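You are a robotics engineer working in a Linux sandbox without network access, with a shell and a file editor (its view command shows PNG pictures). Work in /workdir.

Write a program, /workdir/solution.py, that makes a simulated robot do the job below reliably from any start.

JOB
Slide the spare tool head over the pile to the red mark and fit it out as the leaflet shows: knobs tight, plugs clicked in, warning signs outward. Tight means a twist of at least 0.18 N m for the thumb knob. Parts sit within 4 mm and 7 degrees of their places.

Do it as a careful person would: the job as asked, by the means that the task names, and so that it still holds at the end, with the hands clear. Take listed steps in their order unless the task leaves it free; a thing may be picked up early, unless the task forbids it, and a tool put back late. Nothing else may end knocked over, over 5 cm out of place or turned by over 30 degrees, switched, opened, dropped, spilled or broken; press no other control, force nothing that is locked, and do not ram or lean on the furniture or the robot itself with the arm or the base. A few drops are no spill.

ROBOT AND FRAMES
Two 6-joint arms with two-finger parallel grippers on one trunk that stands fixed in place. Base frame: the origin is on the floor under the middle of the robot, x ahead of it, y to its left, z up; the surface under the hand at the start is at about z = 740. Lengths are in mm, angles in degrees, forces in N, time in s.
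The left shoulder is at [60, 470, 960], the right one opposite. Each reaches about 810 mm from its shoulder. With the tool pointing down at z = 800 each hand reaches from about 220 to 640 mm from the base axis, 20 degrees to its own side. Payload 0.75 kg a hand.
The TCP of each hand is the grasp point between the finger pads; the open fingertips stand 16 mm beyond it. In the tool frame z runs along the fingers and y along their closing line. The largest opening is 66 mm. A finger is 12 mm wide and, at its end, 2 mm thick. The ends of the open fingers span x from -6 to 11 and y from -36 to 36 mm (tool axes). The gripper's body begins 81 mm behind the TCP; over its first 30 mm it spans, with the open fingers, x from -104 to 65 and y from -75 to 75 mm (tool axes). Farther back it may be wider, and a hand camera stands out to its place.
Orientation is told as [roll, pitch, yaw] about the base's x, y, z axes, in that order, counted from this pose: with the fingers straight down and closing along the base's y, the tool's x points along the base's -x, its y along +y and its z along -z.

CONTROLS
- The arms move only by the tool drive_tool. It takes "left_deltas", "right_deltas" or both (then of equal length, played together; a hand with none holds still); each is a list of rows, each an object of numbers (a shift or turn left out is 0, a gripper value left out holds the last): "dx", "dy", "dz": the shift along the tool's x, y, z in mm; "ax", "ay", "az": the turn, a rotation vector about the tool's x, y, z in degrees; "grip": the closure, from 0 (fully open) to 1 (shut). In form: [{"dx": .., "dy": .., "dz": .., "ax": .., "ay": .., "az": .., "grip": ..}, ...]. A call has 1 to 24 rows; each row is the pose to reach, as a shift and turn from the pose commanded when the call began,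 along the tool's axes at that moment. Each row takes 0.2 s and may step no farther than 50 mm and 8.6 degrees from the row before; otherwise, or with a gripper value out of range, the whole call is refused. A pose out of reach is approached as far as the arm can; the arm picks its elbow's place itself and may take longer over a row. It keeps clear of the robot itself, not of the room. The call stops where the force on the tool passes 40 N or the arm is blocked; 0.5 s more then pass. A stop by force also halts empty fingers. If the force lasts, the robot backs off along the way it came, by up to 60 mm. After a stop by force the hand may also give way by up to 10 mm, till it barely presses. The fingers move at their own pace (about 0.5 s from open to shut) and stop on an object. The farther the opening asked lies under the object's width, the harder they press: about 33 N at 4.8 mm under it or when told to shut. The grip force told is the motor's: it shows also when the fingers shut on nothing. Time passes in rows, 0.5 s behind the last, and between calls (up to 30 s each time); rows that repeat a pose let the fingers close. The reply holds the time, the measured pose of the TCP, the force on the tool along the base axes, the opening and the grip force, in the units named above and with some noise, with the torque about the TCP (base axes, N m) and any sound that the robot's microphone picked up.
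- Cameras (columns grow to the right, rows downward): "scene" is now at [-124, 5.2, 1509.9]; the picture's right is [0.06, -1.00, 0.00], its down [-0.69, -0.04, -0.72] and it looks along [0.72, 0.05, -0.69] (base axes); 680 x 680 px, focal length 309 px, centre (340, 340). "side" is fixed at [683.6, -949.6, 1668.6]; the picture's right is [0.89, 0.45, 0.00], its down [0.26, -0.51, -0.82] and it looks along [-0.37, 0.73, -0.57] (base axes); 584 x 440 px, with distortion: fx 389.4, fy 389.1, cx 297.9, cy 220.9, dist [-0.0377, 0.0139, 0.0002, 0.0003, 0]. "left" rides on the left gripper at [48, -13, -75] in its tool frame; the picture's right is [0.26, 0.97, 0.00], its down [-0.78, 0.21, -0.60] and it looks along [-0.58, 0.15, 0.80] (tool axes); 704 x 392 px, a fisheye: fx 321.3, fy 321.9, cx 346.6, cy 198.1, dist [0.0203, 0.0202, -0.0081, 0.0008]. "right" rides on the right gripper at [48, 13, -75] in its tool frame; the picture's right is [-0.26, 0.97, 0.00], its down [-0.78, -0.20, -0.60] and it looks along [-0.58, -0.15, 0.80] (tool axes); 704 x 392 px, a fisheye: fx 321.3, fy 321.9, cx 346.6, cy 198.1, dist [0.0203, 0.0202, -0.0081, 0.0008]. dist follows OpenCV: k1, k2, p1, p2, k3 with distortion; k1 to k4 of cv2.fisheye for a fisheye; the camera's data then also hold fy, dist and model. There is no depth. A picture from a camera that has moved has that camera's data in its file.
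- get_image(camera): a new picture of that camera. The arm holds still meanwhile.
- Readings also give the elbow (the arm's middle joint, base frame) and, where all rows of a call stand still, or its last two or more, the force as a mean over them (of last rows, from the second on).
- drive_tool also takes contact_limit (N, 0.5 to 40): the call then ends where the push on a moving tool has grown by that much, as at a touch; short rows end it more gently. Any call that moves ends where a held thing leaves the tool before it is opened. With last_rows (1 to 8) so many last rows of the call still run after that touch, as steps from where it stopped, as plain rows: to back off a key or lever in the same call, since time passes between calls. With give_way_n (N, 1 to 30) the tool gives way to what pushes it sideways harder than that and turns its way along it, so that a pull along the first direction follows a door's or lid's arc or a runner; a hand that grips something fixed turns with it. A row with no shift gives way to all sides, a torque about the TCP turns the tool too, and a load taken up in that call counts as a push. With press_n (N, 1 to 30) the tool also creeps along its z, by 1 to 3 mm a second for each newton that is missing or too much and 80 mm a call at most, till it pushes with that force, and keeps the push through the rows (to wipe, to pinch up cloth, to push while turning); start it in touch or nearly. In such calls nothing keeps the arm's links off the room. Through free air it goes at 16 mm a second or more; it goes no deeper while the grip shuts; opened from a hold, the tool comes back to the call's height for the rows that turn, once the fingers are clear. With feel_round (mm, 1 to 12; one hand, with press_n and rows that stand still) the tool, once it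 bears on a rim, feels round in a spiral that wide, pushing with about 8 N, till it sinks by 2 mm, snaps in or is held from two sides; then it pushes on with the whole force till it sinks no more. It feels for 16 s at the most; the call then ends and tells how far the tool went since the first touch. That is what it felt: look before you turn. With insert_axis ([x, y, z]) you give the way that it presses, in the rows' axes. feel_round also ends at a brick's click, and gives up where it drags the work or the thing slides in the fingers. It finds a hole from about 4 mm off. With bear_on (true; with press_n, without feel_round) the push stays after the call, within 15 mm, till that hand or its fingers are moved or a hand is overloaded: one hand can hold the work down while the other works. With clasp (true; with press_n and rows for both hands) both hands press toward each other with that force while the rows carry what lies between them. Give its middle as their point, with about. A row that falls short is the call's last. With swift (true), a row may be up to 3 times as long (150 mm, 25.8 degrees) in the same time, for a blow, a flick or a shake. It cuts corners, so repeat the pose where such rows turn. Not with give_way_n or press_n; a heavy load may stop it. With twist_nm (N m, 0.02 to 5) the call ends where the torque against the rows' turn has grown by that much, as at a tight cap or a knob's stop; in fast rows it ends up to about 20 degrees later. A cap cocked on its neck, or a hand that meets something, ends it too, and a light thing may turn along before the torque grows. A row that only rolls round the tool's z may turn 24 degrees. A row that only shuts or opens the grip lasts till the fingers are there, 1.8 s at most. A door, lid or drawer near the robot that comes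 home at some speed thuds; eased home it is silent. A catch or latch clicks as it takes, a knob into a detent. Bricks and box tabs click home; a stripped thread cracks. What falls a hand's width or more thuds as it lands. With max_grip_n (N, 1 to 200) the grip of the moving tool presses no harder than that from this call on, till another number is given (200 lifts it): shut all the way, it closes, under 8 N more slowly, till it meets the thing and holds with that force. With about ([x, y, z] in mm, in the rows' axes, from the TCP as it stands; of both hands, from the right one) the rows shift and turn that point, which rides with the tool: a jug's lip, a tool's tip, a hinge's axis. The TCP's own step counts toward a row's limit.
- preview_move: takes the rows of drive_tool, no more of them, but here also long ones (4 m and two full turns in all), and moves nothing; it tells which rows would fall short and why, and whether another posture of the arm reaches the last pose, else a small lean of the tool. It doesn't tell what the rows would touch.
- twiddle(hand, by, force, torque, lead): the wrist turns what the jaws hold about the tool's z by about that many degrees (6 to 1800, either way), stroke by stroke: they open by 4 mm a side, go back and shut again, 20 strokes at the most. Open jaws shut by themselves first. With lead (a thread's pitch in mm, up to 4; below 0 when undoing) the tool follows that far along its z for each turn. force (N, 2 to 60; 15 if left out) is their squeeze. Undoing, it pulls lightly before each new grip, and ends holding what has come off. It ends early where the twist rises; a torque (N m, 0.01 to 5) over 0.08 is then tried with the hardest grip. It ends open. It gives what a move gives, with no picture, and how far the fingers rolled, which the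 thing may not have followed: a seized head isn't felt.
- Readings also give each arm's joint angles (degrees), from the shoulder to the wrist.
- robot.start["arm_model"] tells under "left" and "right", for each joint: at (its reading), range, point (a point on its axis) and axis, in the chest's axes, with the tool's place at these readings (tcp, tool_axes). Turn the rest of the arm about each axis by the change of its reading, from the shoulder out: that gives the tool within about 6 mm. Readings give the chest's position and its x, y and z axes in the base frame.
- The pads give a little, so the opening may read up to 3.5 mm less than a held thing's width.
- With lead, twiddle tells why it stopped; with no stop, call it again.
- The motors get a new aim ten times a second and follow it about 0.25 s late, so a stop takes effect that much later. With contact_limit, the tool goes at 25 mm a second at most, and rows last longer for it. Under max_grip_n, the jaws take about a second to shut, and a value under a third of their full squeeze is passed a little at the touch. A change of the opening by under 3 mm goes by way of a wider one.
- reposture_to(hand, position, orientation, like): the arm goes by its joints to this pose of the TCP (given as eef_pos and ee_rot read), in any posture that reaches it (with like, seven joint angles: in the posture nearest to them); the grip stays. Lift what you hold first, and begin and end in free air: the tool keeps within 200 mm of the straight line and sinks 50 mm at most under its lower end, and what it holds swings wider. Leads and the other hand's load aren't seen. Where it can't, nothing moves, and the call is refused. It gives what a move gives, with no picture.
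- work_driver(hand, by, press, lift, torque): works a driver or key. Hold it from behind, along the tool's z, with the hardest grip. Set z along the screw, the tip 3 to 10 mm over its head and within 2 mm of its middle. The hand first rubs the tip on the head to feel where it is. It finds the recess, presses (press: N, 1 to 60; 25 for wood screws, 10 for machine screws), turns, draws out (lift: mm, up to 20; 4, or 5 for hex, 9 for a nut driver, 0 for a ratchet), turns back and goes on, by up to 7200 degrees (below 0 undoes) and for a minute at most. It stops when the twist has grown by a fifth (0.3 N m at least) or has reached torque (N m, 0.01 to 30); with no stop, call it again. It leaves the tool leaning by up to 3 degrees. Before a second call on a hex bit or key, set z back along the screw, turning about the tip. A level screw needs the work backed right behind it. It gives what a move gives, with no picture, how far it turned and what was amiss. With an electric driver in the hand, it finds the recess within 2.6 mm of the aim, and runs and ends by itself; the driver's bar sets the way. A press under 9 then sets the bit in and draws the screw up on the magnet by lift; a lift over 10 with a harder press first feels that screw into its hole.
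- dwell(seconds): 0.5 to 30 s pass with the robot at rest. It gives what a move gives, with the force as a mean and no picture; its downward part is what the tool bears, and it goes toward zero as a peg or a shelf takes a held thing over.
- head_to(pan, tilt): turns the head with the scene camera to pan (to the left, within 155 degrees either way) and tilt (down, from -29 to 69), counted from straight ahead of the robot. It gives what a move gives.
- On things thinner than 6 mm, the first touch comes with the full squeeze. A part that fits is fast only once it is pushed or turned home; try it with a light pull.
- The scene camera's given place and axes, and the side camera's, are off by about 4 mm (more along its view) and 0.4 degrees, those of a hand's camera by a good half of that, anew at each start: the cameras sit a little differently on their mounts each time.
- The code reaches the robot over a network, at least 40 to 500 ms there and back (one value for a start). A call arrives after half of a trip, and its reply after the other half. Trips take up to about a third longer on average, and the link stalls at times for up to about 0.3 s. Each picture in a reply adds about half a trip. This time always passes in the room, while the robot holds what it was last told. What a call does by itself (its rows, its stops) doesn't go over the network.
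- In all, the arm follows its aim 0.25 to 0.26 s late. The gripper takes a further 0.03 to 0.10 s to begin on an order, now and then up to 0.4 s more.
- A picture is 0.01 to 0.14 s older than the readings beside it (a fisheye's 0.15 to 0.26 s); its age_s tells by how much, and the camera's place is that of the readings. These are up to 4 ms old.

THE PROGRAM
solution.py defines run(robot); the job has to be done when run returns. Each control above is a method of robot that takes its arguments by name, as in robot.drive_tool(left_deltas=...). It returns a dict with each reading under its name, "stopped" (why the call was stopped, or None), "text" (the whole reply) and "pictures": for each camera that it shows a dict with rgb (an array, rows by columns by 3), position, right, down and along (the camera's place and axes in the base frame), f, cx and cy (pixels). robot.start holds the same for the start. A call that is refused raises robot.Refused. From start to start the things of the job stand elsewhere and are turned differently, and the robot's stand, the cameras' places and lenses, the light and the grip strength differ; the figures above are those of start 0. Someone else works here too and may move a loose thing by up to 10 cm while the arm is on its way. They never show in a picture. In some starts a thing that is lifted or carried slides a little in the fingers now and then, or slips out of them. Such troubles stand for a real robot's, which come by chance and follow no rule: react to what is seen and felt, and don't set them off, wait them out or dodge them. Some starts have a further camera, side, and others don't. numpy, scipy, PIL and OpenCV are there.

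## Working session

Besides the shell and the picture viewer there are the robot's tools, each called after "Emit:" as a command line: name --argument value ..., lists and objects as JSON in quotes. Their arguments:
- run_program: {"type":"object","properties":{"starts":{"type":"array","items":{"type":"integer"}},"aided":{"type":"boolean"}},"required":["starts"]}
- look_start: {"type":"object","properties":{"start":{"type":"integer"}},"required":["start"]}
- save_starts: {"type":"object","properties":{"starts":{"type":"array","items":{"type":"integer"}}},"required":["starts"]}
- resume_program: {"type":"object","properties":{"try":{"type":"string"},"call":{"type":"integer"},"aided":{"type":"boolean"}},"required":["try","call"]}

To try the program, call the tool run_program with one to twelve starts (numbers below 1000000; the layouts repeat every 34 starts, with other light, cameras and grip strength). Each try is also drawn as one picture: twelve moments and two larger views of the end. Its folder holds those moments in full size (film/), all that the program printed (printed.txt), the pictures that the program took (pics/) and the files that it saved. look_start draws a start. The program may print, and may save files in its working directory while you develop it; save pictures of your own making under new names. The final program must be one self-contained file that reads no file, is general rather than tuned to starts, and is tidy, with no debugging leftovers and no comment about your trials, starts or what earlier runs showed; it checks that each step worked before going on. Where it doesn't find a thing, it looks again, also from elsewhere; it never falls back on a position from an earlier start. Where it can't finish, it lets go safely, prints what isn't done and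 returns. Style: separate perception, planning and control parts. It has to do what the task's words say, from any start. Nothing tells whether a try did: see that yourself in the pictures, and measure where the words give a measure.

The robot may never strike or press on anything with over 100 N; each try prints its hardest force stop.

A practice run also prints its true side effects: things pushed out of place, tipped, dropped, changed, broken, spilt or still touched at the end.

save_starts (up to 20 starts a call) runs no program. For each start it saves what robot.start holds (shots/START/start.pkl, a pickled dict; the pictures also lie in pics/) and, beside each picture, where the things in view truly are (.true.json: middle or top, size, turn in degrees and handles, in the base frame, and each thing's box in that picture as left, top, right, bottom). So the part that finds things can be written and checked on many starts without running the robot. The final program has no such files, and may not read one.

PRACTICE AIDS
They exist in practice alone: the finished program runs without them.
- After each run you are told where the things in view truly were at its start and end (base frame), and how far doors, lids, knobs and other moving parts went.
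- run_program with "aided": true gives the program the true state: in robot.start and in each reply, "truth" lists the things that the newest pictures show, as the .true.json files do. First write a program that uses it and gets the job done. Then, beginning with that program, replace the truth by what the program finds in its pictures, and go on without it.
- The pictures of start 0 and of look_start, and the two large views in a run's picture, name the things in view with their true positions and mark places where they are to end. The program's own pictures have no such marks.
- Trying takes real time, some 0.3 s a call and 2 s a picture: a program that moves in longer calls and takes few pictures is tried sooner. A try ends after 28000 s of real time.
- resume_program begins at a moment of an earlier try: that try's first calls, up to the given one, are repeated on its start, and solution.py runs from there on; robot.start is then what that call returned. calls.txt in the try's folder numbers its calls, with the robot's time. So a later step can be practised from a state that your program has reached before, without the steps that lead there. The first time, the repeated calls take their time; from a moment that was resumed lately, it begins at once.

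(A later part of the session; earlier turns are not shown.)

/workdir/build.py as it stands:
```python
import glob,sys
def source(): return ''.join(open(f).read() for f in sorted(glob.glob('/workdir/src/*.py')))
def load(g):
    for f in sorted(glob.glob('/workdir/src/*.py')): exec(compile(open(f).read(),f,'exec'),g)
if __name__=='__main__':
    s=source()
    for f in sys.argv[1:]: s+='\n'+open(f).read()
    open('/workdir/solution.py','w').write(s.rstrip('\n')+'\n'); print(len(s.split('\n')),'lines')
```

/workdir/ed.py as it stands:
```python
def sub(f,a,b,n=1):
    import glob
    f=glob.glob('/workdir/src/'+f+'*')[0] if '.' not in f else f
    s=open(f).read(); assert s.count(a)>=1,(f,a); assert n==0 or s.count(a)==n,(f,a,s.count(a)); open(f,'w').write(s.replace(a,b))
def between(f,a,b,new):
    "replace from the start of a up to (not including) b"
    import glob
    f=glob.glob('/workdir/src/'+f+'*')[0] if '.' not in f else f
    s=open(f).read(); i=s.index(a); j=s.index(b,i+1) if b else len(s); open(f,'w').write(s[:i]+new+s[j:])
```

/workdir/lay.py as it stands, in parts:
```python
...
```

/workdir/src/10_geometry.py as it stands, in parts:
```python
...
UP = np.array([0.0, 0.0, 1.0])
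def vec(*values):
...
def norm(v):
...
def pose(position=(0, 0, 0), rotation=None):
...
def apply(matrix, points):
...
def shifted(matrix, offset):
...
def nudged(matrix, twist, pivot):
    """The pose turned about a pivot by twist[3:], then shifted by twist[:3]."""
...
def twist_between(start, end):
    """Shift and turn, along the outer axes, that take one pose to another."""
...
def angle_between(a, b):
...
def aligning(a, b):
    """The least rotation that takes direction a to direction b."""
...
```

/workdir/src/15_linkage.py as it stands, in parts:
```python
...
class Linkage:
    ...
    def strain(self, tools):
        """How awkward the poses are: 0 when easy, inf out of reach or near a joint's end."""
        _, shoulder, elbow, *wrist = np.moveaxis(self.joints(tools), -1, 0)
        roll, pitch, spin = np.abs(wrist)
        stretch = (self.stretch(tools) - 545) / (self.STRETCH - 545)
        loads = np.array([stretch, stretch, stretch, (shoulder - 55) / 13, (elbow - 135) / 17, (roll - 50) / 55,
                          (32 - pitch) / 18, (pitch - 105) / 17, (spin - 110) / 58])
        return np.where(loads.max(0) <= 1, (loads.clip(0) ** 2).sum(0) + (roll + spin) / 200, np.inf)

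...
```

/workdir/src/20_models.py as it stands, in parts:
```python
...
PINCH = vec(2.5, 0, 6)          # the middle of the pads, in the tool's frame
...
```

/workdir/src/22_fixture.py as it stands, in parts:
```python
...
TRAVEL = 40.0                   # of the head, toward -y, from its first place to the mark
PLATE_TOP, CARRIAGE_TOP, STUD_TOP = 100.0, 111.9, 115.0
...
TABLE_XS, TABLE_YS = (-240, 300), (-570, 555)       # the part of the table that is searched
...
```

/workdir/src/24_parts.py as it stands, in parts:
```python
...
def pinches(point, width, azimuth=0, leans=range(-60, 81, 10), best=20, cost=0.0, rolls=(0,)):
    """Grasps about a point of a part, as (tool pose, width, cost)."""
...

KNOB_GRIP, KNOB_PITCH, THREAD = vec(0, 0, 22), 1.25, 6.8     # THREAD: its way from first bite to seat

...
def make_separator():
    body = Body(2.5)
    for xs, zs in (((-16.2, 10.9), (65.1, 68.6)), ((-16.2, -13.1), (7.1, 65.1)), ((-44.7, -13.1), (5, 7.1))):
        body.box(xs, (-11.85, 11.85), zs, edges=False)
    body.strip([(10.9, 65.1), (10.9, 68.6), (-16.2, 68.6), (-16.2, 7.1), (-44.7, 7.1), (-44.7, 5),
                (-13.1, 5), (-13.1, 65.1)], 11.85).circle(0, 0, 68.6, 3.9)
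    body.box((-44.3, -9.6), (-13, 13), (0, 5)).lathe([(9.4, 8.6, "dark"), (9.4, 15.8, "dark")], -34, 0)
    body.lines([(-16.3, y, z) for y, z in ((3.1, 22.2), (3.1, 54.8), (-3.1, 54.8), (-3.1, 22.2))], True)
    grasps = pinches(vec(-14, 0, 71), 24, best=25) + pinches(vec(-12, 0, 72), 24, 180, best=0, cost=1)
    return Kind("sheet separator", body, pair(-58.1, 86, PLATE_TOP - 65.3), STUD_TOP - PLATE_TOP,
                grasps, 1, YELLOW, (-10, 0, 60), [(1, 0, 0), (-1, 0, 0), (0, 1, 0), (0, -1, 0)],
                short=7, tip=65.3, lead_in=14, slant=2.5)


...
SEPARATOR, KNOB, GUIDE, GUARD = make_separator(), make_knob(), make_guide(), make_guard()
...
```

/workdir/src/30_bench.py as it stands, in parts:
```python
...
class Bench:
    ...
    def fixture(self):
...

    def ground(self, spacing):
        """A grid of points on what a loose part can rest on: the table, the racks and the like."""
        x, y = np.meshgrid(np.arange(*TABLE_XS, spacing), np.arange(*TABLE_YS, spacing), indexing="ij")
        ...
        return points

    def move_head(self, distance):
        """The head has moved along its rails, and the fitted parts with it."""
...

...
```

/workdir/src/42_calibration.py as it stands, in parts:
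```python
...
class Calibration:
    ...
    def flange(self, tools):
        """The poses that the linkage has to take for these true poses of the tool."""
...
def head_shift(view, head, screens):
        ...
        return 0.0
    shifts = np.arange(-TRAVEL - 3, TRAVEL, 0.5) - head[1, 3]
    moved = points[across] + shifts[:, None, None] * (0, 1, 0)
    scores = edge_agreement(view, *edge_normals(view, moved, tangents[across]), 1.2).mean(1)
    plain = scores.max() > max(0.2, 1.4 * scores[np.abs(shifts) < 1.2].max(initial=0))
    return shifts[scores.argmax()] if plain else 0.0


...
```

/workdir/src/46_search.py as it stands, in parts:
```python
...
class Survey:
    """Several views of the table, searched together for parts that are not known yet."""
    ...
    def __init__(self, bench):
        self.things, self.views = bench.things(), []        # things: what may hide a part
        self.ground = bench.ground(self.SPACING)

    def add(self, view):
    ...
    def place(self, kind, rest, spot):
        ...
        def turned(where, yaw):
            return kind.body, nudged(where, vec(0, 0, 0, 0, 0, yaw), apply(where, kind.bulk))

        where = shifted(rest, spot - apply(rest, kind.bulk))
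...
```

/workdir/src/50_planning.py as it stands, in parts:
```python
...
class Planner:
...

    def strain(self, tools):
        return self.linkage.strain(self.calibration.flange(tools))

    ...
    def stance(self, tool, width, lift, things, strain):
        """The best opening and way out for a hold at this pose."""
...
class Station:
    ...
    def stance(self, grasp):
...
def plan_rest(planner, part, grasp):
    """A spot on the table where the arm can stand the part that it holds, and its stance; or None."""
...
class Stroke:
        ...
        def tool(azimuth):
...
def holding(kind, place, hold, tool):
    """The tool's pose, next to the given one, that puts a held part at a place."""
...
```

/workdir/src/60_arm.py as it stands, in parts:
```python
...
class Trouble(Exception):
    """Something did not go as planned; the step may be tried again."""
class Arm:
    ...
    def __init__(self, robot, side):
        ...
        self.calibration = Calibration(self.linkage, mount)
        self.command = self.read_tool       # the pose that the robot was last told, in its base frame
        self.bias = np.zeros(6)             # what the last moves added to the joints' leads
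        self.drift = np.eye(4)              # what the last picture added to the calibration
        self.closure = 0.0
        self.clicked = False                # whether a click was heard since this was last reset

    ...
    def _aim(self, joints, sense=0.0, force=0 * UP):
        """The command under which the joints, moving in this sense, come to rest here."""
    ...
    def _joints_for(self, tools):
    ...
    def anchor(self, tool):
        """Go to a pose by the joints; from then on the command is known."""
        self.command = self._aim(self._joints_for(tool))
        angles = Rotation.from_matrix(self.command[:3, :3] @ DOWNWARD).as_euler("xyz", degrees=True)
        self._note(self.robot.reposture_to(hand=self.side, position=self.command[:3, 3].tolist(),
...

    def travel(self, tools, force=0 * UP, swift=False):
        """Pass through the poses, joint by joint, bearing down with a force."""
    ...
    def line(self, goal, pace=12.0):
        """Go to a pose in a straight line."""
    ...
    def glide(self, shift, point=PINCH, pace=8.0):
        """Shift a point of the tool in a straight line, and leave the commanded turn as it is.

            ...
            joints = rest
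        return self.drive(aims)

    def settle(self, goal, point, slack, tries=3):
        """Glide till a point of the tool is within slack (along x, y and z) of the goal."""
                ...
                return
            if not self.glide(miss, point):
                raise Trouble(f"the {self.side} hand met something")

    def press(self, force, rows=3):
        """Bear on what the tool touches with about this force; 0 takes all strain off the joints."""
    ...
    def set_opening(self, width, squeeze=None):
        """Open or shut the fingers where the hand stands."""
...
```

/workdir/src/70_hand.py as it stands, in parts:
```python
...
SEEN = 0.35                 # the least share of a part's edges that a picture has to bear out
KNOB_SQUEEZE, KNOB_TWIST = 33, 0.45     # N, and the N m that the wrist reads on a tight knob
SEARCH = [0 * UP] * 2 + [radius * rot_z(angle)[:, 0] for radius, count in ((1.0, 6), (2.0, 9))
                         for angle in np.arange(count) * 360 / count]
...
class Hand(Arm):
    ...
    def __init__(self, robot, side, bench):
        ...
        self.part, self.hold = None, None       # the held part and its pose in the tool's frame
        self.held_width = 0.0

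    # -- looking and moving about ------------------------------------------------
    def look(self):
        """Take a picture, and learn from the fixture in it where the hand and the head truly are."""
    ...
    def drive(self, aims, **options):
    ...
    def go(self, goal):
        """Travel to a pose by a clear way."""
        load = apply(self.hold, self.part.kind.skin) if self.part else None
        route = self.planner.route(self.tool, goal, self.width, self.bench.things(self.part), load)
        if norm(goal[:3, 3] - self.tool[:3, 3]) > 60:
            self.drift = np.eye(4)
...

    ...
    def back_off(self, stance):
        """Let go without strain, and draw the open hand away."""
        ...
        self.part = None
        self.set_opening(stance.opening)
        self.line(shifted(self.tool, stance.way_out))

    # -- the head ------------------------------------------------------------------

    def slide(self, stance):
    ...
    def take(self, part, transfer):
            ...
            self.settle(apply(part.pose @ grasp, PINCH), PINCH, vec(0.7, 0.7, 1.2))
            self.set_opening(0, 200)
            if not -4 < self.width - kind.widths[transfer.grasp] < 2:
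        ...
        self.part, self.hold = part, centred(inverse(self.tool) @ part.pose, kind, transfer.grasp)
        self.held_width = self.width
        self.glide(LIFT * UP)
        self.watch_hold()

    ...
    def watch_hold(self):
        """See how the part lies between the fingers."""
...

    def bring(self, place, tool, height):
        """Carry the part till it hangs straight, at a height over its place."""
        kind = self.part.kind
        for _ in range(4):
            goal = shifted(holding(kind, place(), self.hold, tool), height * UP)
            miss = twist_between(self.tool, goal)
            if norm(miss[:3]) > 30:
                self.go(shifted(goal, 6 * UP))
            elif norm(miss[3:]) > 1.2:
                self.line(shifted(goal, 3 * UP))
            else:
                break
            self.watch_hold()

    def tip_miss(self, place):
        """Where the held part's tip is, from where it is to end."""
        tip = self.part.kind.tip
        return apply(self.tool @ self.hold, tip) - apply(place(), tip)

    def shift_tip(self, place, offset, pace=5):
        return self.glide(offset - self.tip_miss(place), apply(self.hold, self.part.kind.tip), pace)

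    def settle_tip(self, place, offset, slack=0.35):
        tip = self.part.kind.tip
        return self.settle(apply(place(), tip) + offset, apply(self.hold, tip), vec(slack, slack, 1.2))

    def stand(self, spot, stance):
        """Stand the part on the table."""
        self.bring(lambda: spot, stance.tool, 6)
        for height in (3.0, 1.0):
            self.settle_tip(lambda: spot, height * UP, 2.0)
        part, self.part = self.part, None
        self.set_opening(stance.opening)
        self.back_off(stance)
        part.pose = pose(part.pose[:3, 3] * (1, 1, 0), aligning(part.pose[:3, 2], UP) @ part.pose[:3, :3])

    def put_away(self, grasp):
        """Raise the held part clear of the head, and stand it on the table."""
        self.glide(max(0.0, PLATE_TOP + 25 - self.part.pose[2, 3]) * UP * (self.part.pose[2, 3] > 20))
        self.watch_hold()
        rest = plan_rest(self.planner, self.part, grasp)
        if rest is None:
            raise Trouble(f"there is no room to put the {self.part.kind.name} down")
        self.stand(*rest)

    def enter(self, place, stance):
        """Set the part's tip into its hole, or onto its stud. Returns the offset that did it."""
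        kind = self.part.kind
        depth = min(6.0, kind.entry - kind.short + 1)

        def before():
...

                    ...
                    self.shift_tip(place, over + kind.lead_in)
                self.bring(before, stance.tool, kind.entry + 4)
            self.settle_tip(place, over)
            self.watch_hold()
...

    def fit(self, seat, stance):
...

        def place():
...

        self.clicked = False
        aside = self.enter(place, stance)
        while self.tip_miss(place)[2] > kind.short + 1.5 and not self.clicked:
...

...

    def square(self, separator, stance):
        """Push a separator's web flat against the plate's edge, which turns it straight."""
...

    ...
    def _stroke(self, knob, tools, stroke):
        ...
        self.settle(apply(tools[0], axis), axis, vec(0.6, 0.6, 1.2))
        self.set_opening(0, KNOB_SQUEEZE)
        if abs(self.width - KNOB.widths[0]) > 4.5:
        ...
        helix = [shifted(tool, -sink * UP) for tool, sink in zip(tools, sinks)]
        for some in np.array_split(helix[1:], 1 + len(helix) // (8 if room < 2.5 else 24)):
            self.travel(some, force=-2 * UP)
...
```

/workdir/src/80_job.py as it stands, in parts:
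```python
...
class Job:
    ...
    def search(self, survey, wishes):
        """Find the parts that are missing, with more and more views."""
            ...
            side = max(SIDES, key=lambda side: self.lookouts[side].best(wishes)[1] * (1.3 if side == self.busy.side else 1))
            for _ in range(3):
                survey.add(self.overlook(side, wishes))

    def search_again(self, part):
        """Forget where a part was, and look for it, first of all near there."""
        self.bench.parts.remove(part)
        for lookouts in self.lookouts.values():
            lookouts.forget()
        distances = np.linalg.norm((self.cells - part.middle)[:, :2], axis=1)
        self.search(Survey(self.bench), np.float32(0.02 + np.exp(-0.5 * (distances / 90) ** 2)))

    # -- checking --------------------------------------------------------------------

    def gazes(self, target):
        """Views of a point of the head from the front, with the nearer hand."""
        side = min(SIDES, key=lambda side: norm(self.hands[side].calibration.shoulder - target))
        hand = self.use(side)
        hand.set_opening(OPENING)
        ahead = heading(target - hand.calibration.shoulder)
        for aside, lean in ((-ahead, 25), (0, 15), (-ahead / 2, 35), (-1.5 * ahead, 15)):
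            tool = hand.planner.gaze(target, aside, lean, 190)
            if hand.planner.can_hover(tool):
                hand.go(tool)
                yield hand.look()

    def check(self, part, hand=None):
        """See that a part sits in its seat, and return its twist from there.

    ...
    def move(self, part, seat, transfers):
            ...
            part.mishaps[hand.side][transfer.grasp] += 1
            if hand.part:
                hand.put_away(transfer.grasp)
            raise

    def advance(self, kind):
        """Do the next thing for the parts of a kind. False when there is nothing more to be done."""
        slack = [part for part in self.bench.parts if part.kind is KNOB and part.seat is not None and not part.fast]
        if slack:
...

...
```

```bash
cd /workdir && python - <<'E'
from ed import *
# arm: lost command after a stop
sub('60','''        self.closure = 0.0
''','''        self.adrift = True                  # whether the command is known only roughly, as after a stop
        self.closure = 0.0
''')
sub('60','''                self.command = self.read_tool
                return False''','''                self.command, self.adrift = self.read_tool, True
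                return False''')
sub('60','''        self.command = self._aim(self._joints_for(tool))
''','''        self.command, self.adrift = self._aim(self._joints_for(tool)), False
''')
sub('60','''        return self.drive(aims)

    def settle''','''        if not self.drive(aims):
            raise Trouble(f"the {self.side} hand was stopped")

    def settle''')
sub('60','''            if not self.glide(miss, point):
                raise Trouble(f"the {self.side} hand met something")
''','''            self.glide(miss, point)
''')
sub('70','''        """Travel to a pose by a clear way."""
''','''        """Travel to a pose by a clear way."""
        if self.adrift:
            self.anchor(self.tool)
''')
# head shift
sub('42','np.arange(-TRAVEL - 3, TRAVEL, 0.5)','np.arange(-1.5 * TRAVEL - 2, 4, 0.5)')
sub('42','max(0.2, 1.4 *','max(0.28, 1.4 *')
# holding
sub('70','''KNOB_SQUEEZE, KNOB_TWIST = 33, 0.45     # N, and the N m that the wrist reads on a tight knob
''','''BITING, TIGHT = 0.2, 0.29   # N m that the wrist reads, its own friction included, as a knob seats and once it is tight
''')
sub('70','''        self.held_width = 0.0
''','''        self.grasp, self.held_width = 0, 0.0
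''')
sub('70','''        self.held_width = self.width
''','''        self.grasp, self.held_width = transfer.grasp, self.width
''')
between('70','    def bring(','    def tip_miss','''    def bring(self, place, tool, height):
        """Carry the part till it hangs straight, at a height over its place. False if it will not."""
        kind = self.part.kind
        for _ in range(5):
            goal = shifted(holding(kind, place(), self.hold, tool), height * UP)
            miss = twist_between(self.tool, goal)
            if angle_between(goal[:3, 2], tool[:3, 2]) > 14 or self.planner.strain(goal, 1.1) == np.inf:
                return False
            if norm(miss[:3]) > 30:
                self.go(shifted(goal, 6 * UP))
            elif norm(miss[3:]) > 1.2:
                self.line(shifted(goal, 3 * UP))
            else:
                return True
            self.watch_hold()
        return norm(miss[3:]) < 2.5

''')
sub('70','        return self.glide(offset - self','        self.glide(offset - self')
sub('70','        return self.settle(apply(place()','        self.settle(apply(place()')
between('70','    def stand(','    def enter(','''    def stand(self, spot, stance):
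        """Stand the part on the table, as upright as its hold allows."""
        part = self.part
        if not self.bring(lambda: spot, stance.tool, 8):
            self.go(shifted(stance.tool, 20 * UP))
            self.watch_hold()
        for height in (3.0, 1.0):
            lowest = apply(part.pose, part.kind.skin)[:, 2].min()
            self.settle(apply(self.tool, PINCH) + (height - lowest) * UP, PINCH, vec(3, 3, 0.8))
        self.part = None
        self.set_opening(stance.opening)
        self.back_off(stance)
        part.pose = pose(part.pose[:3, 3] * (1, 1, 0), aligning(part.pose[:3, 2], UP) @ part.pose[:3, :3])

    def put_away(self):
        """Raise the held part clear of the head, and stand it on the table."""
        self.line(shifted(self.tool, np.clip(PLATE_TOP + 25 - self.part.pose[2, 3], 15, 90) * UP))
        self.watch_hold()
        rest = plan_rest(self.planner, self.part, self.grasp)
        if rest is None:
            raise Trouble(f"there is no room to put the {self.part.kind.name} down")
        self.stand(*rest)

''')
sub('70','''                self.bring(before, stance.tool, kind.entry + 4)
''','''                if not self.bring(before, stance.tool, kind.entry + 4):
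                    raise Trouble(f"the {kind.name} has slid too far in the fingers")
''')
between('70','        self.clicked = False\n        aside','    def square(','''        for _ in range(3):
            self.clicked = False
            aside = self.enter(place, stance)
            if self._push_home(place, aside):
                self.back_off(stance)
                part.pose, part.seat, part.fast = shifted(place(), THREAD * UP * (kind is KNOB)), seat, self.clicked
                return
            self.shift_tip(place, (kind.entry + 4) * UP + aside)
            self.watch_hold()
        raise Trouble(f"the {kind.name} did not go home")

    def _push_home(self, place, aside):
        """Lower the part that has entered. True once it has clicked in, or is deep enough to be let go."""
        kind = self.part.kind
        while self.tip_miss(place)[2] > kind.short + 1.5 and not self.clicked:
            height = self.tip_miss(place)[2]
            self.shift_tip(place, max(kind.short, height - 15) * UP + aside)
            if self.tip_miss(place)[2] > height - 1:
                break
        if not kind.clicks:
            return self.tip_miss(place)[2] < kind.short + 4
        for force in (6, 12, 18, 24):
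            if not self.clicked:
                self.press(-force * UP)
        return self.clicked

''')
sub('70','''        self.set_opening(stance.opening)
        self.go(stance.outside)
        self.look()
        self.line(stance.tool)
        self.settle(apply(stance.tool, PINCH), PINCH, vec(2, 1, 1.5))''','''        self.set_opening(2)
        self.go(stance.outside)
        self.look()
        self.line(stance.tool)
        self.settle(apply(stance.tool, PINCH), PINCH, vec(2, 1, 1.5))''')
sub('70','self.set_opening(0, KNOB_SQUEEZE)','self.set_opening(0, 200)')
between('70','        for some in np.array_split(helix',None,'''        twists, done = [], 1
        while done < len(helix):
            count = 1 if twists else 3 if room - sinks[done] < 1.3 else 16
            self.travel(helix[done:done + count], force=-2 * UP)
            done += count
            twists = twists + [self.twist] if self.twist > BITING and room < 3.5 else []
            if len(twists) > 1 and np.mean(twists[-2:]) > TIGHT + 0.06 or len(twists) > 3 and np.mean(twists) > TIGHT:
                return True
        return False
''')
sub('24','vec(0, 0, 22), 1.25, 6.8','vec(0, 0, 22), 1.0, 6.4')
sub('24','''    grasps = pinches(vec(-14, 0, 71), 24, best=25) + pinches(vec(-12, 0, 72), 24, 180, best=0, cost=1)
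''','''    grasps = (pinches(vec(-15, 0, 68), 24, best=25) + pinches(vec(-14, 0, 71), 24, best=25, cost=1.5)
              + pinches(vec(-12, 0, 70), 24, 180, best=0, cost=1))
''')
sub('24','short=7, tip','short=9.5, tip')
sub('15','''    def strain(self, tools):
        """How awkward the poses are: 0 when easy, inf out of reach or near a joint's end."""''','''    def strain(self, tools, most=1.0):
        """How awkward the poses are: 0 when easy, inf out of reach or near a joint's end."""''')
sub('15','loads.max(0) <= 1,','loads.max(0) <= most,')
sub('50','''    def strain(self, tools):
        return self.linkage.strain(self.calibration.flange(tools))''','''    def strain(self, tools, most=1.0):
        return self.linkage.strain(self.calibration.flange(tools), most)''')
# job
sub('80','''            if hand.part:
                hand.put_away(transfer.grasp)
''','')
sub('80','''        slack = [part for''','''        if self.busy.part:
            self.busy.put_away()
        slack = [part for''')
sub('80','''        self.search(Survey(self.bench), np.float32(0.02 + np.exp(-0.5 * (distances / 90) ** 2)))
''','''        known = list(self.bench.parts)
        self.search(Survey(self.bench), np.float32(0.02 + np.exp(-0.5 * (distances / 90) ** 2)))
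        for found in self.bench.parts:
            if found not in known and found.kind is part.kind:
                found.mishaps = part.mishaps
''')
# ground under the foot
between('30','    def ground(','    def move_head','''    def grounded(self, points):
        """The points, moved onto what a loose part can rest on there: the table, the racks and the like."""
        points = points * (1, 1, 0)
        for body, where in self.fixture():
            for corners in body.hull_corners[:2]:
                low, high = apply(where, [corners.min(0), corners.max(0)])
                points[((points > low) & (points < high))[..., :2].all(-1) & (points[..., 2] < high[2]), 2] = high[2]
        return points

    def ground(self, spacing):
        x, y = np.meshgrid(np.arange(*TABLE_XS, spacing), np.arange(*TABLE_YS, spacing), indexing="ij")
        return self.grounded(np.stack([x, y, 0.0 * x], -1))

''')
sub('46','''        self.ground = bench.ground(self.SPACING)
''','''        self.ground, self.grounded = bench.ground(self.SPACING), bench.grounded
''')
sub('46','''            return kind.body, nudged(where, vec(0, 0, 0, 0, 0, yaw), apply(where, kind.bulk))
''','''            where = nudged(where, vec(0, 0, 0, 0, 0, yaw), apply(where, kind.bulk))
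            skin = apply(where, kind.skin)
            foot = skin[skin[:, 2] < skin[:, 2].min() + 0.2].mean(0, keepdims=True)
            return kind.body, shifted(where, (self.grounded(foot) - foot)[0])
''')
E
python build.py e1.py && python -c "import solution"; rm -f log.txt; cat p1.py truth.py
```

```text
2408 lines
from dev import *
from truth import things
from tw import truth_parts
from lay import ab
def setup(s):
    T=things(s); h=[t for t in T if t['name']=='spare tool head'][0]; org=np.array([h['centre'][0]+1,h['centre'][1]-1,740.])
    B=Bench(pose(-org)); B.parts=truth_parts(T,org,globals()); P=[]
    for side,y in(('left',470),('right',-470)):
        C=Calibration(Linkage((60,y,960)),pose((48,0,-75))); C.start_from(B.base); P.append(Planner(side,C,B))
    return B,P,org
def d(st): return f"{angle_between(st.tool[:3,2],-UP):.0f}/{heading(-st.tool[:2,0]):.0f}"
if __name__=='__main__':
  for s in map(int,sys.argv[1:]):
    B,P,org=setup(s); B.head=pose((0,-40,0)); t0=time.time(); out=[]
    for k in KINDS:
        while B.loose(k) and B.free_seats(k):
            r=plan_step(P,k)
            if not r: p=B.loose(k)[0]; n=B.free_seats(k)[0]; out.append(f"{ab[k.name]}{n}:FAIL{p.pose[:2,3].round()}")
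            else:
                p,n,ts=r; out.append(f"{ab[k.name]}{n}:"+'+'.join(f"{t.side[0]}{t.cost:.0f}({d(t.take)}>{d(t.put)})" if t.cost>4 else t.side[0] for t in ts))
            p.pose=B.seat(k,n); p.seat=n
    print(s,org[:2],f'{time.time()-t0:.0f}s',' '.join(out),flush=True)
import json,glob
def things(s):
    out={}
    for f in sorted(glob.glob(f'/workdir/shots/{s}/pics/*.true.json')):
        for t in json.load(open(f))['things']:
            out[(t['name'],tuple(t['centre']))]=t
    return list(out.values())
```

Emit:
run_program --starts '[3,5,8,9,13,18]' --aided true

```text
start 3: the program ran to its end; ended at 1677 s after 916 calls; force stops 0; side effects: none; picture: runs/031_start3/film.png
truly, at the start (base frame, mm): lifting sucker middle [617.0, 461.0, 777.0], turned 50.0 degrees; forwarding sucker middle [361.0, 309.0, 777.0], turned -110.0 degrees; sheet separator middle [550.0, -385.0, 774.0], turned 166.0 degrees; rear guide middle [495.0, -190.0, 777.0], turned -90.0 degrees; lifting sucker middle [349.0, 248.0, 777.0], turned 58.0 degrees; forwarding sucker middle [300.0, 419.0, 777.0], turned 42.0 degrees; sheet separator middle [615.0, -229.0, 774.0], turned 45.0 degrees; rear guide middle [495.0, -280.0, 777.0], turned -90.0 degrees; sucker guard middle [565.0, -235.0, 764.0], turned -90.0 degrees; blower nozzle middle [718.0, 262.0, 763.0], turned 41.0 degrees; thumb knob middle [375.0, -34.0, 754.0], turned -107.0 degrees; blower nozzle middle [662.0, 303.0, 763.0], turned -125.0 degrees; thumb knob middle [336.0, -92.0, 754.0], turned -98.0 degrees; vacuum valve middle [289.0, 121.0, 761.0], turned -164.0 degrees; spare tool head middle [489.0, 121.0, 836.0], slid to 0.0 (shut 0.0, open 40.0); leaflet middle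 [768.0, 8.0, 873.0], turned -92.0 degrees
truly, at the end (base frame, mm): lifting sucker middle [479.0, 57.0, 829.0], turned -21.0 degrees; forwarding sucker middle [483.0, 6.0, 829.0], turned 26.0 degrees; sheet separator middle [414.0, -7.0, 809.0], turned -90.0 degrees; rear guide middle [348.0, 207.0, 752.0], turned 7.0 degrees; lifting sucker middle [481.0, 103.0, 829.0], turned 57.0 degrees; forwarding sucker middle [481.0, 155.0, 829.0], turned 11.0 degrees; sheet separator middle [413.0, 167.0, 809.0], turned -90.0 degrees; rear guide middle [475.0, -43.0, 825.0], turned -90.0 degrees; sucker guard middle [452.0, 80.0, 864.0], turned -90.0 degrees; blower nozzle middle [432.0, 102.0, 840.0], turned 51.0 degrees; thumb knob middle [432.0, -6.0, 858.0], turned -153.0 degrees; blower nozzle middle [432.0, 58.0, 840.0], turned -76.0 degrees; thumb knob middle [432.0, 166.0, 858.0], turned -103.0 degrees; vacuum valve middle [536.0, 50.0, 854.0], turned -107.0 degrees
truly, parts that move: spare tool head slides from 0 (shut) to 40 (open) mm: 0 at the start, 0 to 40.6 on the way, 40 at the end
Trying again: the forwarding sucker slipped out of the left hand.
Trying again: the rear guide has slid too far in the fingers.
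Trying again: the rear guide is not where it was.
Not done: 1 x rear guide not fitted.

start 5: the program ran to its end; ended at 1215 s after 693 calls; force stops 0; side effects: none; picture: runs/031_start5/film.png
truly, at the start (base frame, mm): lifting sucker middle [299.0, 357.0, 777.0], turned 145.0 degrees; forwarding sucker middle [498.0, 494.0, 777.0], turned 68.0 degrees; sheet separator middle [299.0, -279.0, 774.0], turned 179.0 degrees; rear guide middle [495.0, -240.0, 777.0], turned -90.0 degrees; lifting sucker middle [418.0, 281.0, 777.0], turned 129.0 degrees; forwarding sucker middle [345.0, 112.0, 777.0], turned 133.0 degrees; sheet separator middle [414.0, -366.0, 774.0], turned 106.0 degrees; rear guide middle [495.0, -330.0, 777.0], turned -90.0 degrees; sucker guard middle [565.0, -285.0, 764.0], turned -90.0 degrees; blower nozzle middle [353.0, 314.0, 766.0], turned -137.0 degrees; thumb knob middle [361.0, 9.0, 754.0], turned 88.0 degrees; blower nozzle middle [308.0, 0.0, 763.0], turned -47.0 degrees; thumb knob middle [342.0, -57.0, 754.0], turned 171.0 degrees; vacuum valve middle [695.0, 489.0, 761.0], turned 121.0 degrees; spare tool head middle [489.0, 71.0, 836.0], slid to 0.0 (shut 0.0, open 40.0)
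truly, at the end (base frame, mm): lifting sucker middle [480.0, 6.0, 829.0], turned -174.0 degrees; forwarding sucker middle [481.0, 104.0, 829.0], turned 28.0 degrees; sheet separator middle [413.0, -56.0, 809.0], turned -90.0 degrees; rear guide middle [474.0, 153.0, 825.0], turned -90.0 degrees; lifting sucker middle [481.0, 53.0, 829.0], turned 110.0 degrees; forwarding sucker middle [483.0, -43.0, 829.0], turned 114.0 degrees; sheet separator middle [413.0, 116.0, 809.0], turned -90.0 degrees; rear guide middle [474.0, -94.0, 825.0], turned -90.0 degrees; sucker guard middle [454.0, 31.0, 864.0], turned -90.0 degrees; blower nozzle middle [432.0, 52.0, 839.0], turned -167.0 degrees; thumb knob middle [432.0, 116.0, 858.0], turned 34.0 degrees; blower nozzle middle [432.0, 8.0, 839.0], turned -37.0 degrees; thumb knob middle [432.0, -56.0, 858.0], turned 144.0 degrees; vacuum valve middle [536.0, 0.0, 854.0], turned 72.0 degrees
truly, parts that move: spare tool head slides from 0 (shut) to 40 (open) mm: 0 at the start, 0 to 41.3 on the way, 39.9 at the end
Trying again: the blower nozzle is not where it was.
The head stands at the mark and is fitted out.

start 8: the program ran to its end; ended at 1468 s after 836 calls; force stops 0; side effects: none; picture: runs/031_start8/film.png
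truly, at the start (base frame, mm): lifting sucker middle [406.0, 293.0, 777.0], turned 33.0 degrees; forwarding sucker middle [614.0, 278.0, 777.0], turned 150.0 degrees; sheet separator middle [335.0, -521.0, 774.0], turned 113.0 degrees; rear guide middle [495.0, -490.0, 777.0], turned -90.0 degrees; lifting sucker middle [626.0, 181.0, 777.0], turned 70.0 degrees; forwarding sucker middle [298.0, -55.0, 777.0], turned 67.0 degrees; sheet separator middle [330.0, -361.0, 774.0], turned 6.0 degrees; rear guide middle [495.0, -580.0, 777.0], turned -90.0 degrees; sucker guard middle [565.0, -535.0, 764.0], turned -90.0 degrees; blower nozzle middle [356.0, -70.0, 763.0], turned 147.0 degrees; thumb knob middle [569.0, -415.0, 754.0], turned -90.0 degrees; blower nozzle middle [315.0, -275.0, 763.0], turned 177.0 degrees; thumb knob middle [654.0, -360.0, 754.0], turned -8.0 degrees; vacuum valve middle [345.0, -114.0, 761.0], turned -127.0 degrees; spare tool head middle [489.0, -179.0, 836.0], slid to 0.0 (shut 0.0, open 40.0)
truly, at the end (base frame, mm): lifting sucker middle [479.0, -243.0, 829.0], turned -29.0 degrees; forwarding sucker middle [481.0, -147.0, 829.0], turned 68.0 degrees; sheet separator middle [413.0, -135.0, 809.0], turned -90.0 degrees; rear guide middle [473.0, -343.0, 825.0], turned -90.0 degrees; lifting sucker middle [479.0, -197.0, 829.0], turned -22.0 degrees; forwarding sucker middle [482.0, -294.0, 829.0], turned 35.0 degrees; sheet separator middle [413.0, -306.0, 809.0], turned -90.0 degrees; rear guide middle [340.0, -101.0, 747.0], turned -89.0 degrees; sucker guard middle [454.0, -220.0, 864.0], turned -90.0 degrees; blower nozzle middle [432.0, -242.0, 839.0], turned 66.0 degrees; thumb knob middle [432.0, -134.0, 858.0], turned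 174.0 degrees; blower nozzle middle [432.0, -198.0, 839.0], turned 176.0 degrees; thumb knob middle [432.0, -306.0, 858.0], turned 156.0 degrees; vacuum valve middle [536.0, -250.0, 854.0], turned -139.0 degrees; spare tool head middle [489.0, -219.0, 836.0], slid to 39.8 (shut 0.0, open 40.0)
truly, parts that move: spare tool head slides from 0 (shut) to 40 (open) mm: 0 at the start, 0 to 40.5 on the way, 39.8 at the end
Trying again: the rear guide has slid too far in the fingers.
Trying again: the rear guide is not where it was.
Not done: 1 x rear guide not fitted.

start 9: the program ran to its end; ended at 1058 s after 507 calls; force stops 0; side effects: none; picture: runs/031_start9/film.png
truly, at the start (base frame, mm): lifting sucker middle [349.0, 322.0, 777.0], turned 156.0 degrees; forwarding sucker middle [351.0, 36.0, 777.0], turned -10.0 degrees; sheet separator middle [377.0, -347.0, 774.0], turned 110.0 degrees; rear guide middle [495.0, -290.0, 777.0], turned -90.0 degrees; lifting sucker middle [459.0, 225.0, 777.0], turned -121.0 degrees; forwarding sucker middle [468.0, 472.0, 777.0], turned -27.0 degrees; sheet separator middle [641.0, -362.0, 774.0], turned -11.0 degrees; rear guide middle [495.0, -380.0, 777.0], turned -90.0 degrees; sucker guard middle [565.0, -335.0, 764.0], turned -90.0 degrees; blower nozzle middle [353.0, 117.0, 763.0], turned -175.0 degrees; thumb knob middle [340.0, -139.0, 754.0], turned 97.0 degrees; blower nozzle middle [552.0, 235.0, 763.0], turned -48.0 degrees; thumb knob middle [327.0, -402.0, 754.0], turned -8.0 degrees; vacuum valve middle [294.0, 272.0, 761.0], turned 112.0 degrees; spare tool head middle [489.0, 21.0, 836.0], slid to 0.0 (shut 0.0, open 40.0)
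truly, at the end (base frame, mm): lifting sucker middle [480.0, -43.0, 829.0], turned 43.0 degrees; forwarding sucker middle [198.0, -119.0, 61.0], turned -47.0 degrees; sheet separator middle [414.0, -106.0, 809.0], turned -90.0 degrees; rear guide middle [495.0, -290.0, 777.0], turned -90.0 degrees; lifting sucker middle [479.0, 5.0, 829.0], turned -142.0 degrees; forwarding sucker middle [482.0, 55.0, 829.0], turned -68.0 degrees; sheet separator middle [414.0, 65.0, 809.0], turned -90.0 degrees; rear guide middle [495.0, -380.0, 777.0], turned -90.0 degrees; sucker guard middle [565.0, -335.0, 764.0], turned -90.0 degrees; blower nozzle middle [353.0, 117.0, 763.0], turned -175.0 degrees; thumb knob middle [432.0, 66.0, 858.0], turned 74.0 degrees; blower nozzle middle [552.0, 235.0, 763.0], turned -48.0 degrees; thumb knob middle [432.0, -106.0, 858.0], turned -18.0 degrees; vacuum valve middle [294.0, 272.0, 761.0], turned 112.0 degrees
truly, parts that move: spare tool head slides from 0 (shut) to 40 (open) mm: 0 at the start, 0 to 41 on the way, 39.9 at the end
Trying again: the forwarding sucker slipped out of the right hand.
Not done: 1 x forwarding sucker not fitted; 1 x vacuum valve not fitted; 2 x blower nozzle not fitted; 1 x sucker guard not fitted; 2 x rear guide not fitted.

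start 13: the program ran to its end; ended at 1032 s after 693 calls; force stops 0; side effects: none; picture: runs/031_start13/film.png
truly, at the start (base frame, mm): lifting sucker middle [293.0, 377.0, 777.0], turned -53.0 degrees; forwarding sucker middle [395.0, 427.0, 777.0], turned 111.0 degrees; sheet separator middle [339.0, -30.0, 774.0], turned -162.0 degrees; rear guide middle [495.0, -340.0, 777.0], turned -90.0 degrees; lifting sucker middle [555.0, 176.0, 777.0], turned -51.0 degrees; forwarding sucker middle [351.0, 156.0, 777.0], turned 172.0 degrees; sheet separator middle [355.0, -292.0, 774.0], turned -175.0 degrees; rear guide middle [495.0, -430.0, 777.0], turned -90.0 degrees; sucker guard middle [565.0, -385.0, 764.0], turned -90.0 degrees; blower nozzle middle [331.0, 61.0, 763.0], turned 52.0 degrees; thumb knob middle [326.0, -423.0, 754.0], turned 65.0 degrees; blower nozzle middle [352.0, 102.0, 763.0], turned 162.0 degrees; thumb knob middle [341.0, -549.0, 754.0], turned 169.0 degrees; vacuum valve middle [608.0, 186.0, 761.0], turned -127.0 degrees; spare tool head middle [489.0, -29.0, 836.0], slid to 0.0 (shut 0.0, open 40.0)
truly, at the end (base frame, mm): lifting sucker middle [480.0, -94.0, 829.0], turned -4.0 degrees; forwarding sucker middle [483.0, 5.0, 829.0], turned 30.0 degrees; sheet separator middle [413.0, 17.0, 809.0], turned -90.0 degrees; rear guide middle [473.0, 52.0, 825.0], turned -90.0 degrees; lifting sucker middle [479.0, -46.0, 829.0], turned -41.0 degrees; forwarding sucker middle [483.0, -144.0, 829.0], turned -158.0 degrees; sheet separator middle [413.0, -157.0, 809.0], turned -90.0 degrees; rear guide middle [473.0, -194.0, 825.0], turned -90.0 degrees; sucker guard middle [455.0, -71.0, 864.0],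 turned -90.0 degrees; blower nozzle middle [432.0, -92.0, 840.0], turned 20.0 degrees; thumb knob middle [432.0, -156.0, 858.0], turned 72.0 degrees; blower nozzle middle [432.0, -48.0, 839.0], turned 153.0 degrees; thumb knob middle [432.0, 16.0, 858.0], turned 133.0 degrees; vacuum valve middle [536.0, -100.0, 854.0], turned -77.0 degrees
truly, parts that move: spare tool head slides from 0 (shut) to 40 (open) mm: 0 at the start, 0 to 46.1 on the way, 40.3 at the end
The head stands at the mark and is fitted out.

start 18: the program ran to its end; ended at 1149 s after 632 calls; force stops 0; side effects: none; picture: runs/031_start18/film.png
truly, at the start (base frame, mm): lifting sucker middle [418.0, 214.0, 777.0], turned -82.0 degrees; forwarding sucker middle [708.0, 284.0, 777.0], turned 103.0 degrees; sheet separator middle [356.0, -193.0, 774.0], turned 100.0 degrees; rear guide middle [495.0, -290.0, 777.0], turned -90.0 degrees; lifting sucker middle [543.0, 525.0, 777.0], turned 133.0 degrees; forwarding sucker middle [311.0, 329.0, 777.0], turned 104.0 degrees; sheet separator middle [323.0, -45.0, 774.0], turned -151.0 degrees; rear guide middle [495.0, -380.0, 777.0], turned -90.0 degrees; sucker guard middle [565.0, -335.0, 764.0], turned -90.0 degrees; blower nozzle middle [316.0, 48.0, 763.0], turned -108.0 degrees; thumb knob middle [396.0, -285.0, 754.0], turned 180.0 degrees; blower nozzle middle [282.0, 386.0, 763.0], turned -151.0 degrees; thumb knob middle [312.0, -249.0, 754.0], turned -26.0 degrees; vacuum valve middle [293.0, 155.0, 761.0], turned 78.0 degrees; spare tool head middle [489.0, 21.0, 836.0], slid to 0.0 (shut 0.0, open 40.0); leaflet middle [725.0, -84.0, 873.0], turned -89.0 degrees
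truly, at the end (base frame, mm): lifting sucker middle [481.0, -45.0, 829.0], turned -32.0 degrees; forwarding sucker middle [481.0, -93.0, 829.0], turned 53.0 degrees; sheet separator middle [414.0, -106.0, 809.0], turned -90.0 degrees; rear guide middle [474.0, 103.0, 825.0], turned -90.0 degrees; lifting sucker middle [479.0, 5.0, 829.0], turned 74.0 degrees; forwarding sucker middle [483.0, 53.0, 829.0], turned 154.0 degrees; sheet separator middle [413.0, 67.0, 809.0], turned -90.0 degrees; rear guide middle [475.0, -144.0, 825.0], turned -90.0 degrees; sucker guard middle [454.0, -21.0, 864.0], turned -90.0 degrees; blower nozzle middle [432.0, -42.0, 840.0], turned -139.0 degrees; thumb knob middle [432.0, 66.0, 858.0], turned 123.0 degrees; thumb knob middle [432.0, -106.0, 858.0], turned -63.0 degrees; vacuum valve middle [536.0, -50.0, 854.0], turned 28.0 degrees
truly, parts that move: spare tool head slides from 0 (shut) to 40 (open) mm: 0 at the start, 0 to 40.6 on the way, 40.1 at the end
The head stands at the mark and is fitted out.
```

```bash
cd /workdir; python lg.py 031 | cut -c1-700; echo; grep -B7 -A2 "slipped out" runs/031_start3/log.txt runs/031_start9/log.txt -h | cut -c1-330; echo; grep -h -B8 -A14 "slid too far" runs/031_start3/log.txt runs/031_start8/log.txt | cut -c1-200
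```

```text
031_start13 S(26) slide ss1l ss0r tk0r Tr0:0.41 tk1rx4 Tl0:0.46 ls1l ls0l fs1l fs0r vv0l bn0r bn1r slide sg0r rg0r rg1r slide <The head stands at the mark and is fitted out.> real time 1040 robot 1032.1
031_start18 S(26) slide ss1l ss0r tk0r Tr0:0.37 tk1r Tl0:0.45 ls1l ls0l fs1l fs0l vv0r bn0r bn1l sg0r rg0r rg1r+ rg1l <The head stands at the mark and is fitted out.> real time 1058 robot 1148.8
031_start3 S(26) slide ss0r square0r ss1r+ ss1l tk0r Tr12:0.42 tk1l Tl0:0.48 ls1l ls0l fs1l fs0l !['heard: thud', 'stopped in row 9 (left hand): the held thing left the <the forwarding sucker slipped out of the left hand.> S(3) fs0l vv0l bn1l slide bn0l sg0rx8 rg0r rg1r+ rg1lx4 <the rear guide has slid too far in the fingers.> rg1l <the rear guide is not where it was.> S(3) <Not done: 1 x rear guide not fitted.> real time 1401 robot 1677.1
031_start5 S(26) slide ss0r ss1r+ ss1l tk0r Tr0:0.5 tk1l Tl0:0.57 ls1l ls0l fs1l fs0r vv0l bn0l bn1l <the blower nozzle is not where it was.> S(3) bn1l sg0r rg0r rg1r+ rg1l <The head stands at the mark and is fitted out.> real time 1121 robot 1214.9
031_start8 S(26) slide ss0r square0r ss1rx2 square0r tk1r Tr0:0.6 tk0r Tr0:0.66 ls0l+ ls0r ls1l+ ls1r fs0r fs1l+ fs1r vv0r bn1r bn0r sg0r rg0rx2 rg1rx8 <the rear guide has slid too far in the fingers.> rg1r <the rear guide is not where it was.> S(3) <Not done: 1 x rear guide not fitted.> real time 1309 robot 1468.3
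031_start9 S(26) slide ss0r ss1r square0l tk0r Tr0:0.35 tk1l Tl0:0.25 ls1l ls0l fs0r !['heard: thud', 'stopped in row 9 (right hand): the held thing left th <the forwarding sucker slipped out of the right hand.> !['heard: thud'] S(21['fs']) fs1l <Not done: 1 x forwarding sucker not fitted; 1 x vacuum valve not fitted; 2 x blower nozzle not fitted; 1 x sucker guard not fitted; 2 x rear guide not fitted.> real time 947 robot 1057.4

   [105] seated fs [0.4 0.3 -6.0 -0.0 1.3 0.0] z 47.2 0.54 91 cam 0.69
   [106] seated fs [-0.1 0.2 -0.6 -1.0 -0.4 -0.0] z 52.6 0.52 112 cam 0.72
== fs 0 left 1 g 8 20/10 20/-30 cost 1.9 t 1062.2
   [107] pre [0.4 -0.3 0.4 0.1 -0.0 0.0] 0.63 182 cam (0.65, 184)
   [108] pre [0.0 -0.1 0.5 0.1 -0.1 0.0] 0.61 191 cam (0.65, 154)
   [109] held [0.2 -0.1 -1.4 1.1 -0.4 -0.4] 0.67 162 cam 0.62 w 21.5
   ! left 1083.5 ['heard: thud', 'stopped in row 9 (left hand): the held thing left the tool; the commanded pose is now the measured one']
>>> Trying again: the forwarding sucker slipped out of the left hand.
== searched 3 112 1097.5 rg[5 -310 0] rg[6 -400 0] sg[76 -355 0] bn[228 142 0] bn[172 182 0] vv[-201 0 0] fs[-147 188 12]L missing []
== fs 0 left 1 g 11 34/-97 50/-80 cost 5.6 t 1097.5
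--
   tip to [0.6 1.2 0.0] [0.6 1.1 0.6] [0.2, -0.9, 5.7]
   [85] seated ls [0.0 0.3 -0.6 0.7 0.9 0.0] z 52.6 0.79 70 cam 0.77
== fs 0 right 1 g 8 20/60 20/40 cost 0.3 t 850.5
   [86] pre [1.0 0.2 0.6 0.0 -0.1 -0.0] 0.71 187 cam (0.75, 364)
   [87] pre [-0.1 -0.1 1.0 0.1 -0.1 -0.0] 0.76 191 cam (0.73, 222)
   [88] held [-0.6 0.2 -1.4 0.3 -0.3 -0.0] 0.74 160 cam 0.7 w 21.6
   ! right 873.7 ['heard: thud', 'stopped in row 9 (right hand): the held thing left the tool; the commanded pose is now the measured one']
>>> Trying again: the forwarding sucker slipped out of the right hand.
   ! right 875.3 ['heard: thud']
== searched 21 109 1008.7 rg[5 -400 0] rg[5 -310 0] sg[75 -356 0] bn[-138 98 0] bn[62 215 0] vv[-196 252 0] fs[-22 452 0] missing ['fs']

   tip to [1.0 0.0 56.1] [-1.3 -0.9 54.6] [-10.7, 6.7, -2.5]
   settle [0.5 0.9 55.1] [-0.5 0.5 -0.1]
   [188] held [0.2 -0.1 -0.2 0.1 0.7 0.1] 0.66 124 cam 0.64 w 25.5
   settle [0.5 0.9 55.1] [0.5 -0.9 1.0]
   tip to [0.5 0.9 46.1] [4.7 0.8 52.0] [5.3, -4.7, 13.7]
   [189] held [-0.3 0.0 -0.4 0.0 2.1 -0.3] 0.72 115 cam 0.64 w 25.5
   tip to [0.5 0.9 56.1] [-1.1 2.7 54.1] [-9.9, 8.5, -2.0]
   tip to [-0.5 0.9 55.1] [-0.9 0.8 53.5] [-9.8, 8.4, -2.5]
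>>> Trying again: the rear guide has slid too far in the fingers.
   [190] held [-0.1 -0.0 0.2 0.2 0.1 0.4] 0.69 119 cam 0.67 w 25.5
   [191] held [0.4 -0.0 -0.6 -0.3 -0.4 -0.5] 0.71 120 cam 0.71 w 25.5
== rg 1 left 1 g 21 10/1 10/-0 cost 1.0 t 1649.3
   [192] pre [0.4 -1.2 0.0 0.2 0.0 4.0] 0.35 118 cam (0.68, 347)
>>> Trying again: the rear guide is not where it was.
== searched 3 195 1666.6 rg[-178 82 10]L missing []
>>> Not done: 1 x rear guide not fitted.
real time 1401 robot 1677.1
--
   tip to [-0.5 -0.9 56.1] [-2.7 -0.3 53.0] [-9.2, -13.7, -2.7]
   settle [0.5 -0.9 55.1] [0.6 0.1 0.8]
   [183] held [0.1 -0.0 -0.1 0.1 -0.2 0.2] 0.65 132 cam 0.59 w 25.3
   settle [0.5 -0.9 55.1] [-0.1 -0.2 0.3]
   tip to [0.5 -0.9 46.1] [4.9 -1.4 52.7] [6.2, 8.4, 14.1]
   [184] held [-0.2 0.0 -0.1 0.1 2.8 -0.1] 0.66 134 cam 0.56 w 25.3
   tip to [0.5 -0.9 56.1] [-0.9 -1.7 53.0] [-10.0, -13.1, -1.3]
   tip to [2.0 0.0 55.1] [0.4 -0.2 53.1] [-10.6, -13.5, 0.1]
>>> Trying again: the rear guide has slid too far in the fingers.
   [185] held [0.0 -0.1 -0.1 -0.1 -0.1 -0.1] 0.63 134 cam 0.6 w 25.3
   [186] held [0.5 0.3 -0.6 0.4 -0.4 0.3] 0.58 134 cam 0.59 w 25.3
== rg 1 right 1 g 69 20/87 20/90 cost 1.0 t 1439.4
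   [187] pre [-0.3 0.7 -0.0 0.2 -0.0 2.8] 0.06 129 cam (0.71, 154)
>>> Trying again: the rear guide is not where it was.
== searched 3 190 1456.8 rg[-186 78 4]L missing []
>>> Not done: 1 x rear guide not fitted.
real time 1309 robot 1468.3
```

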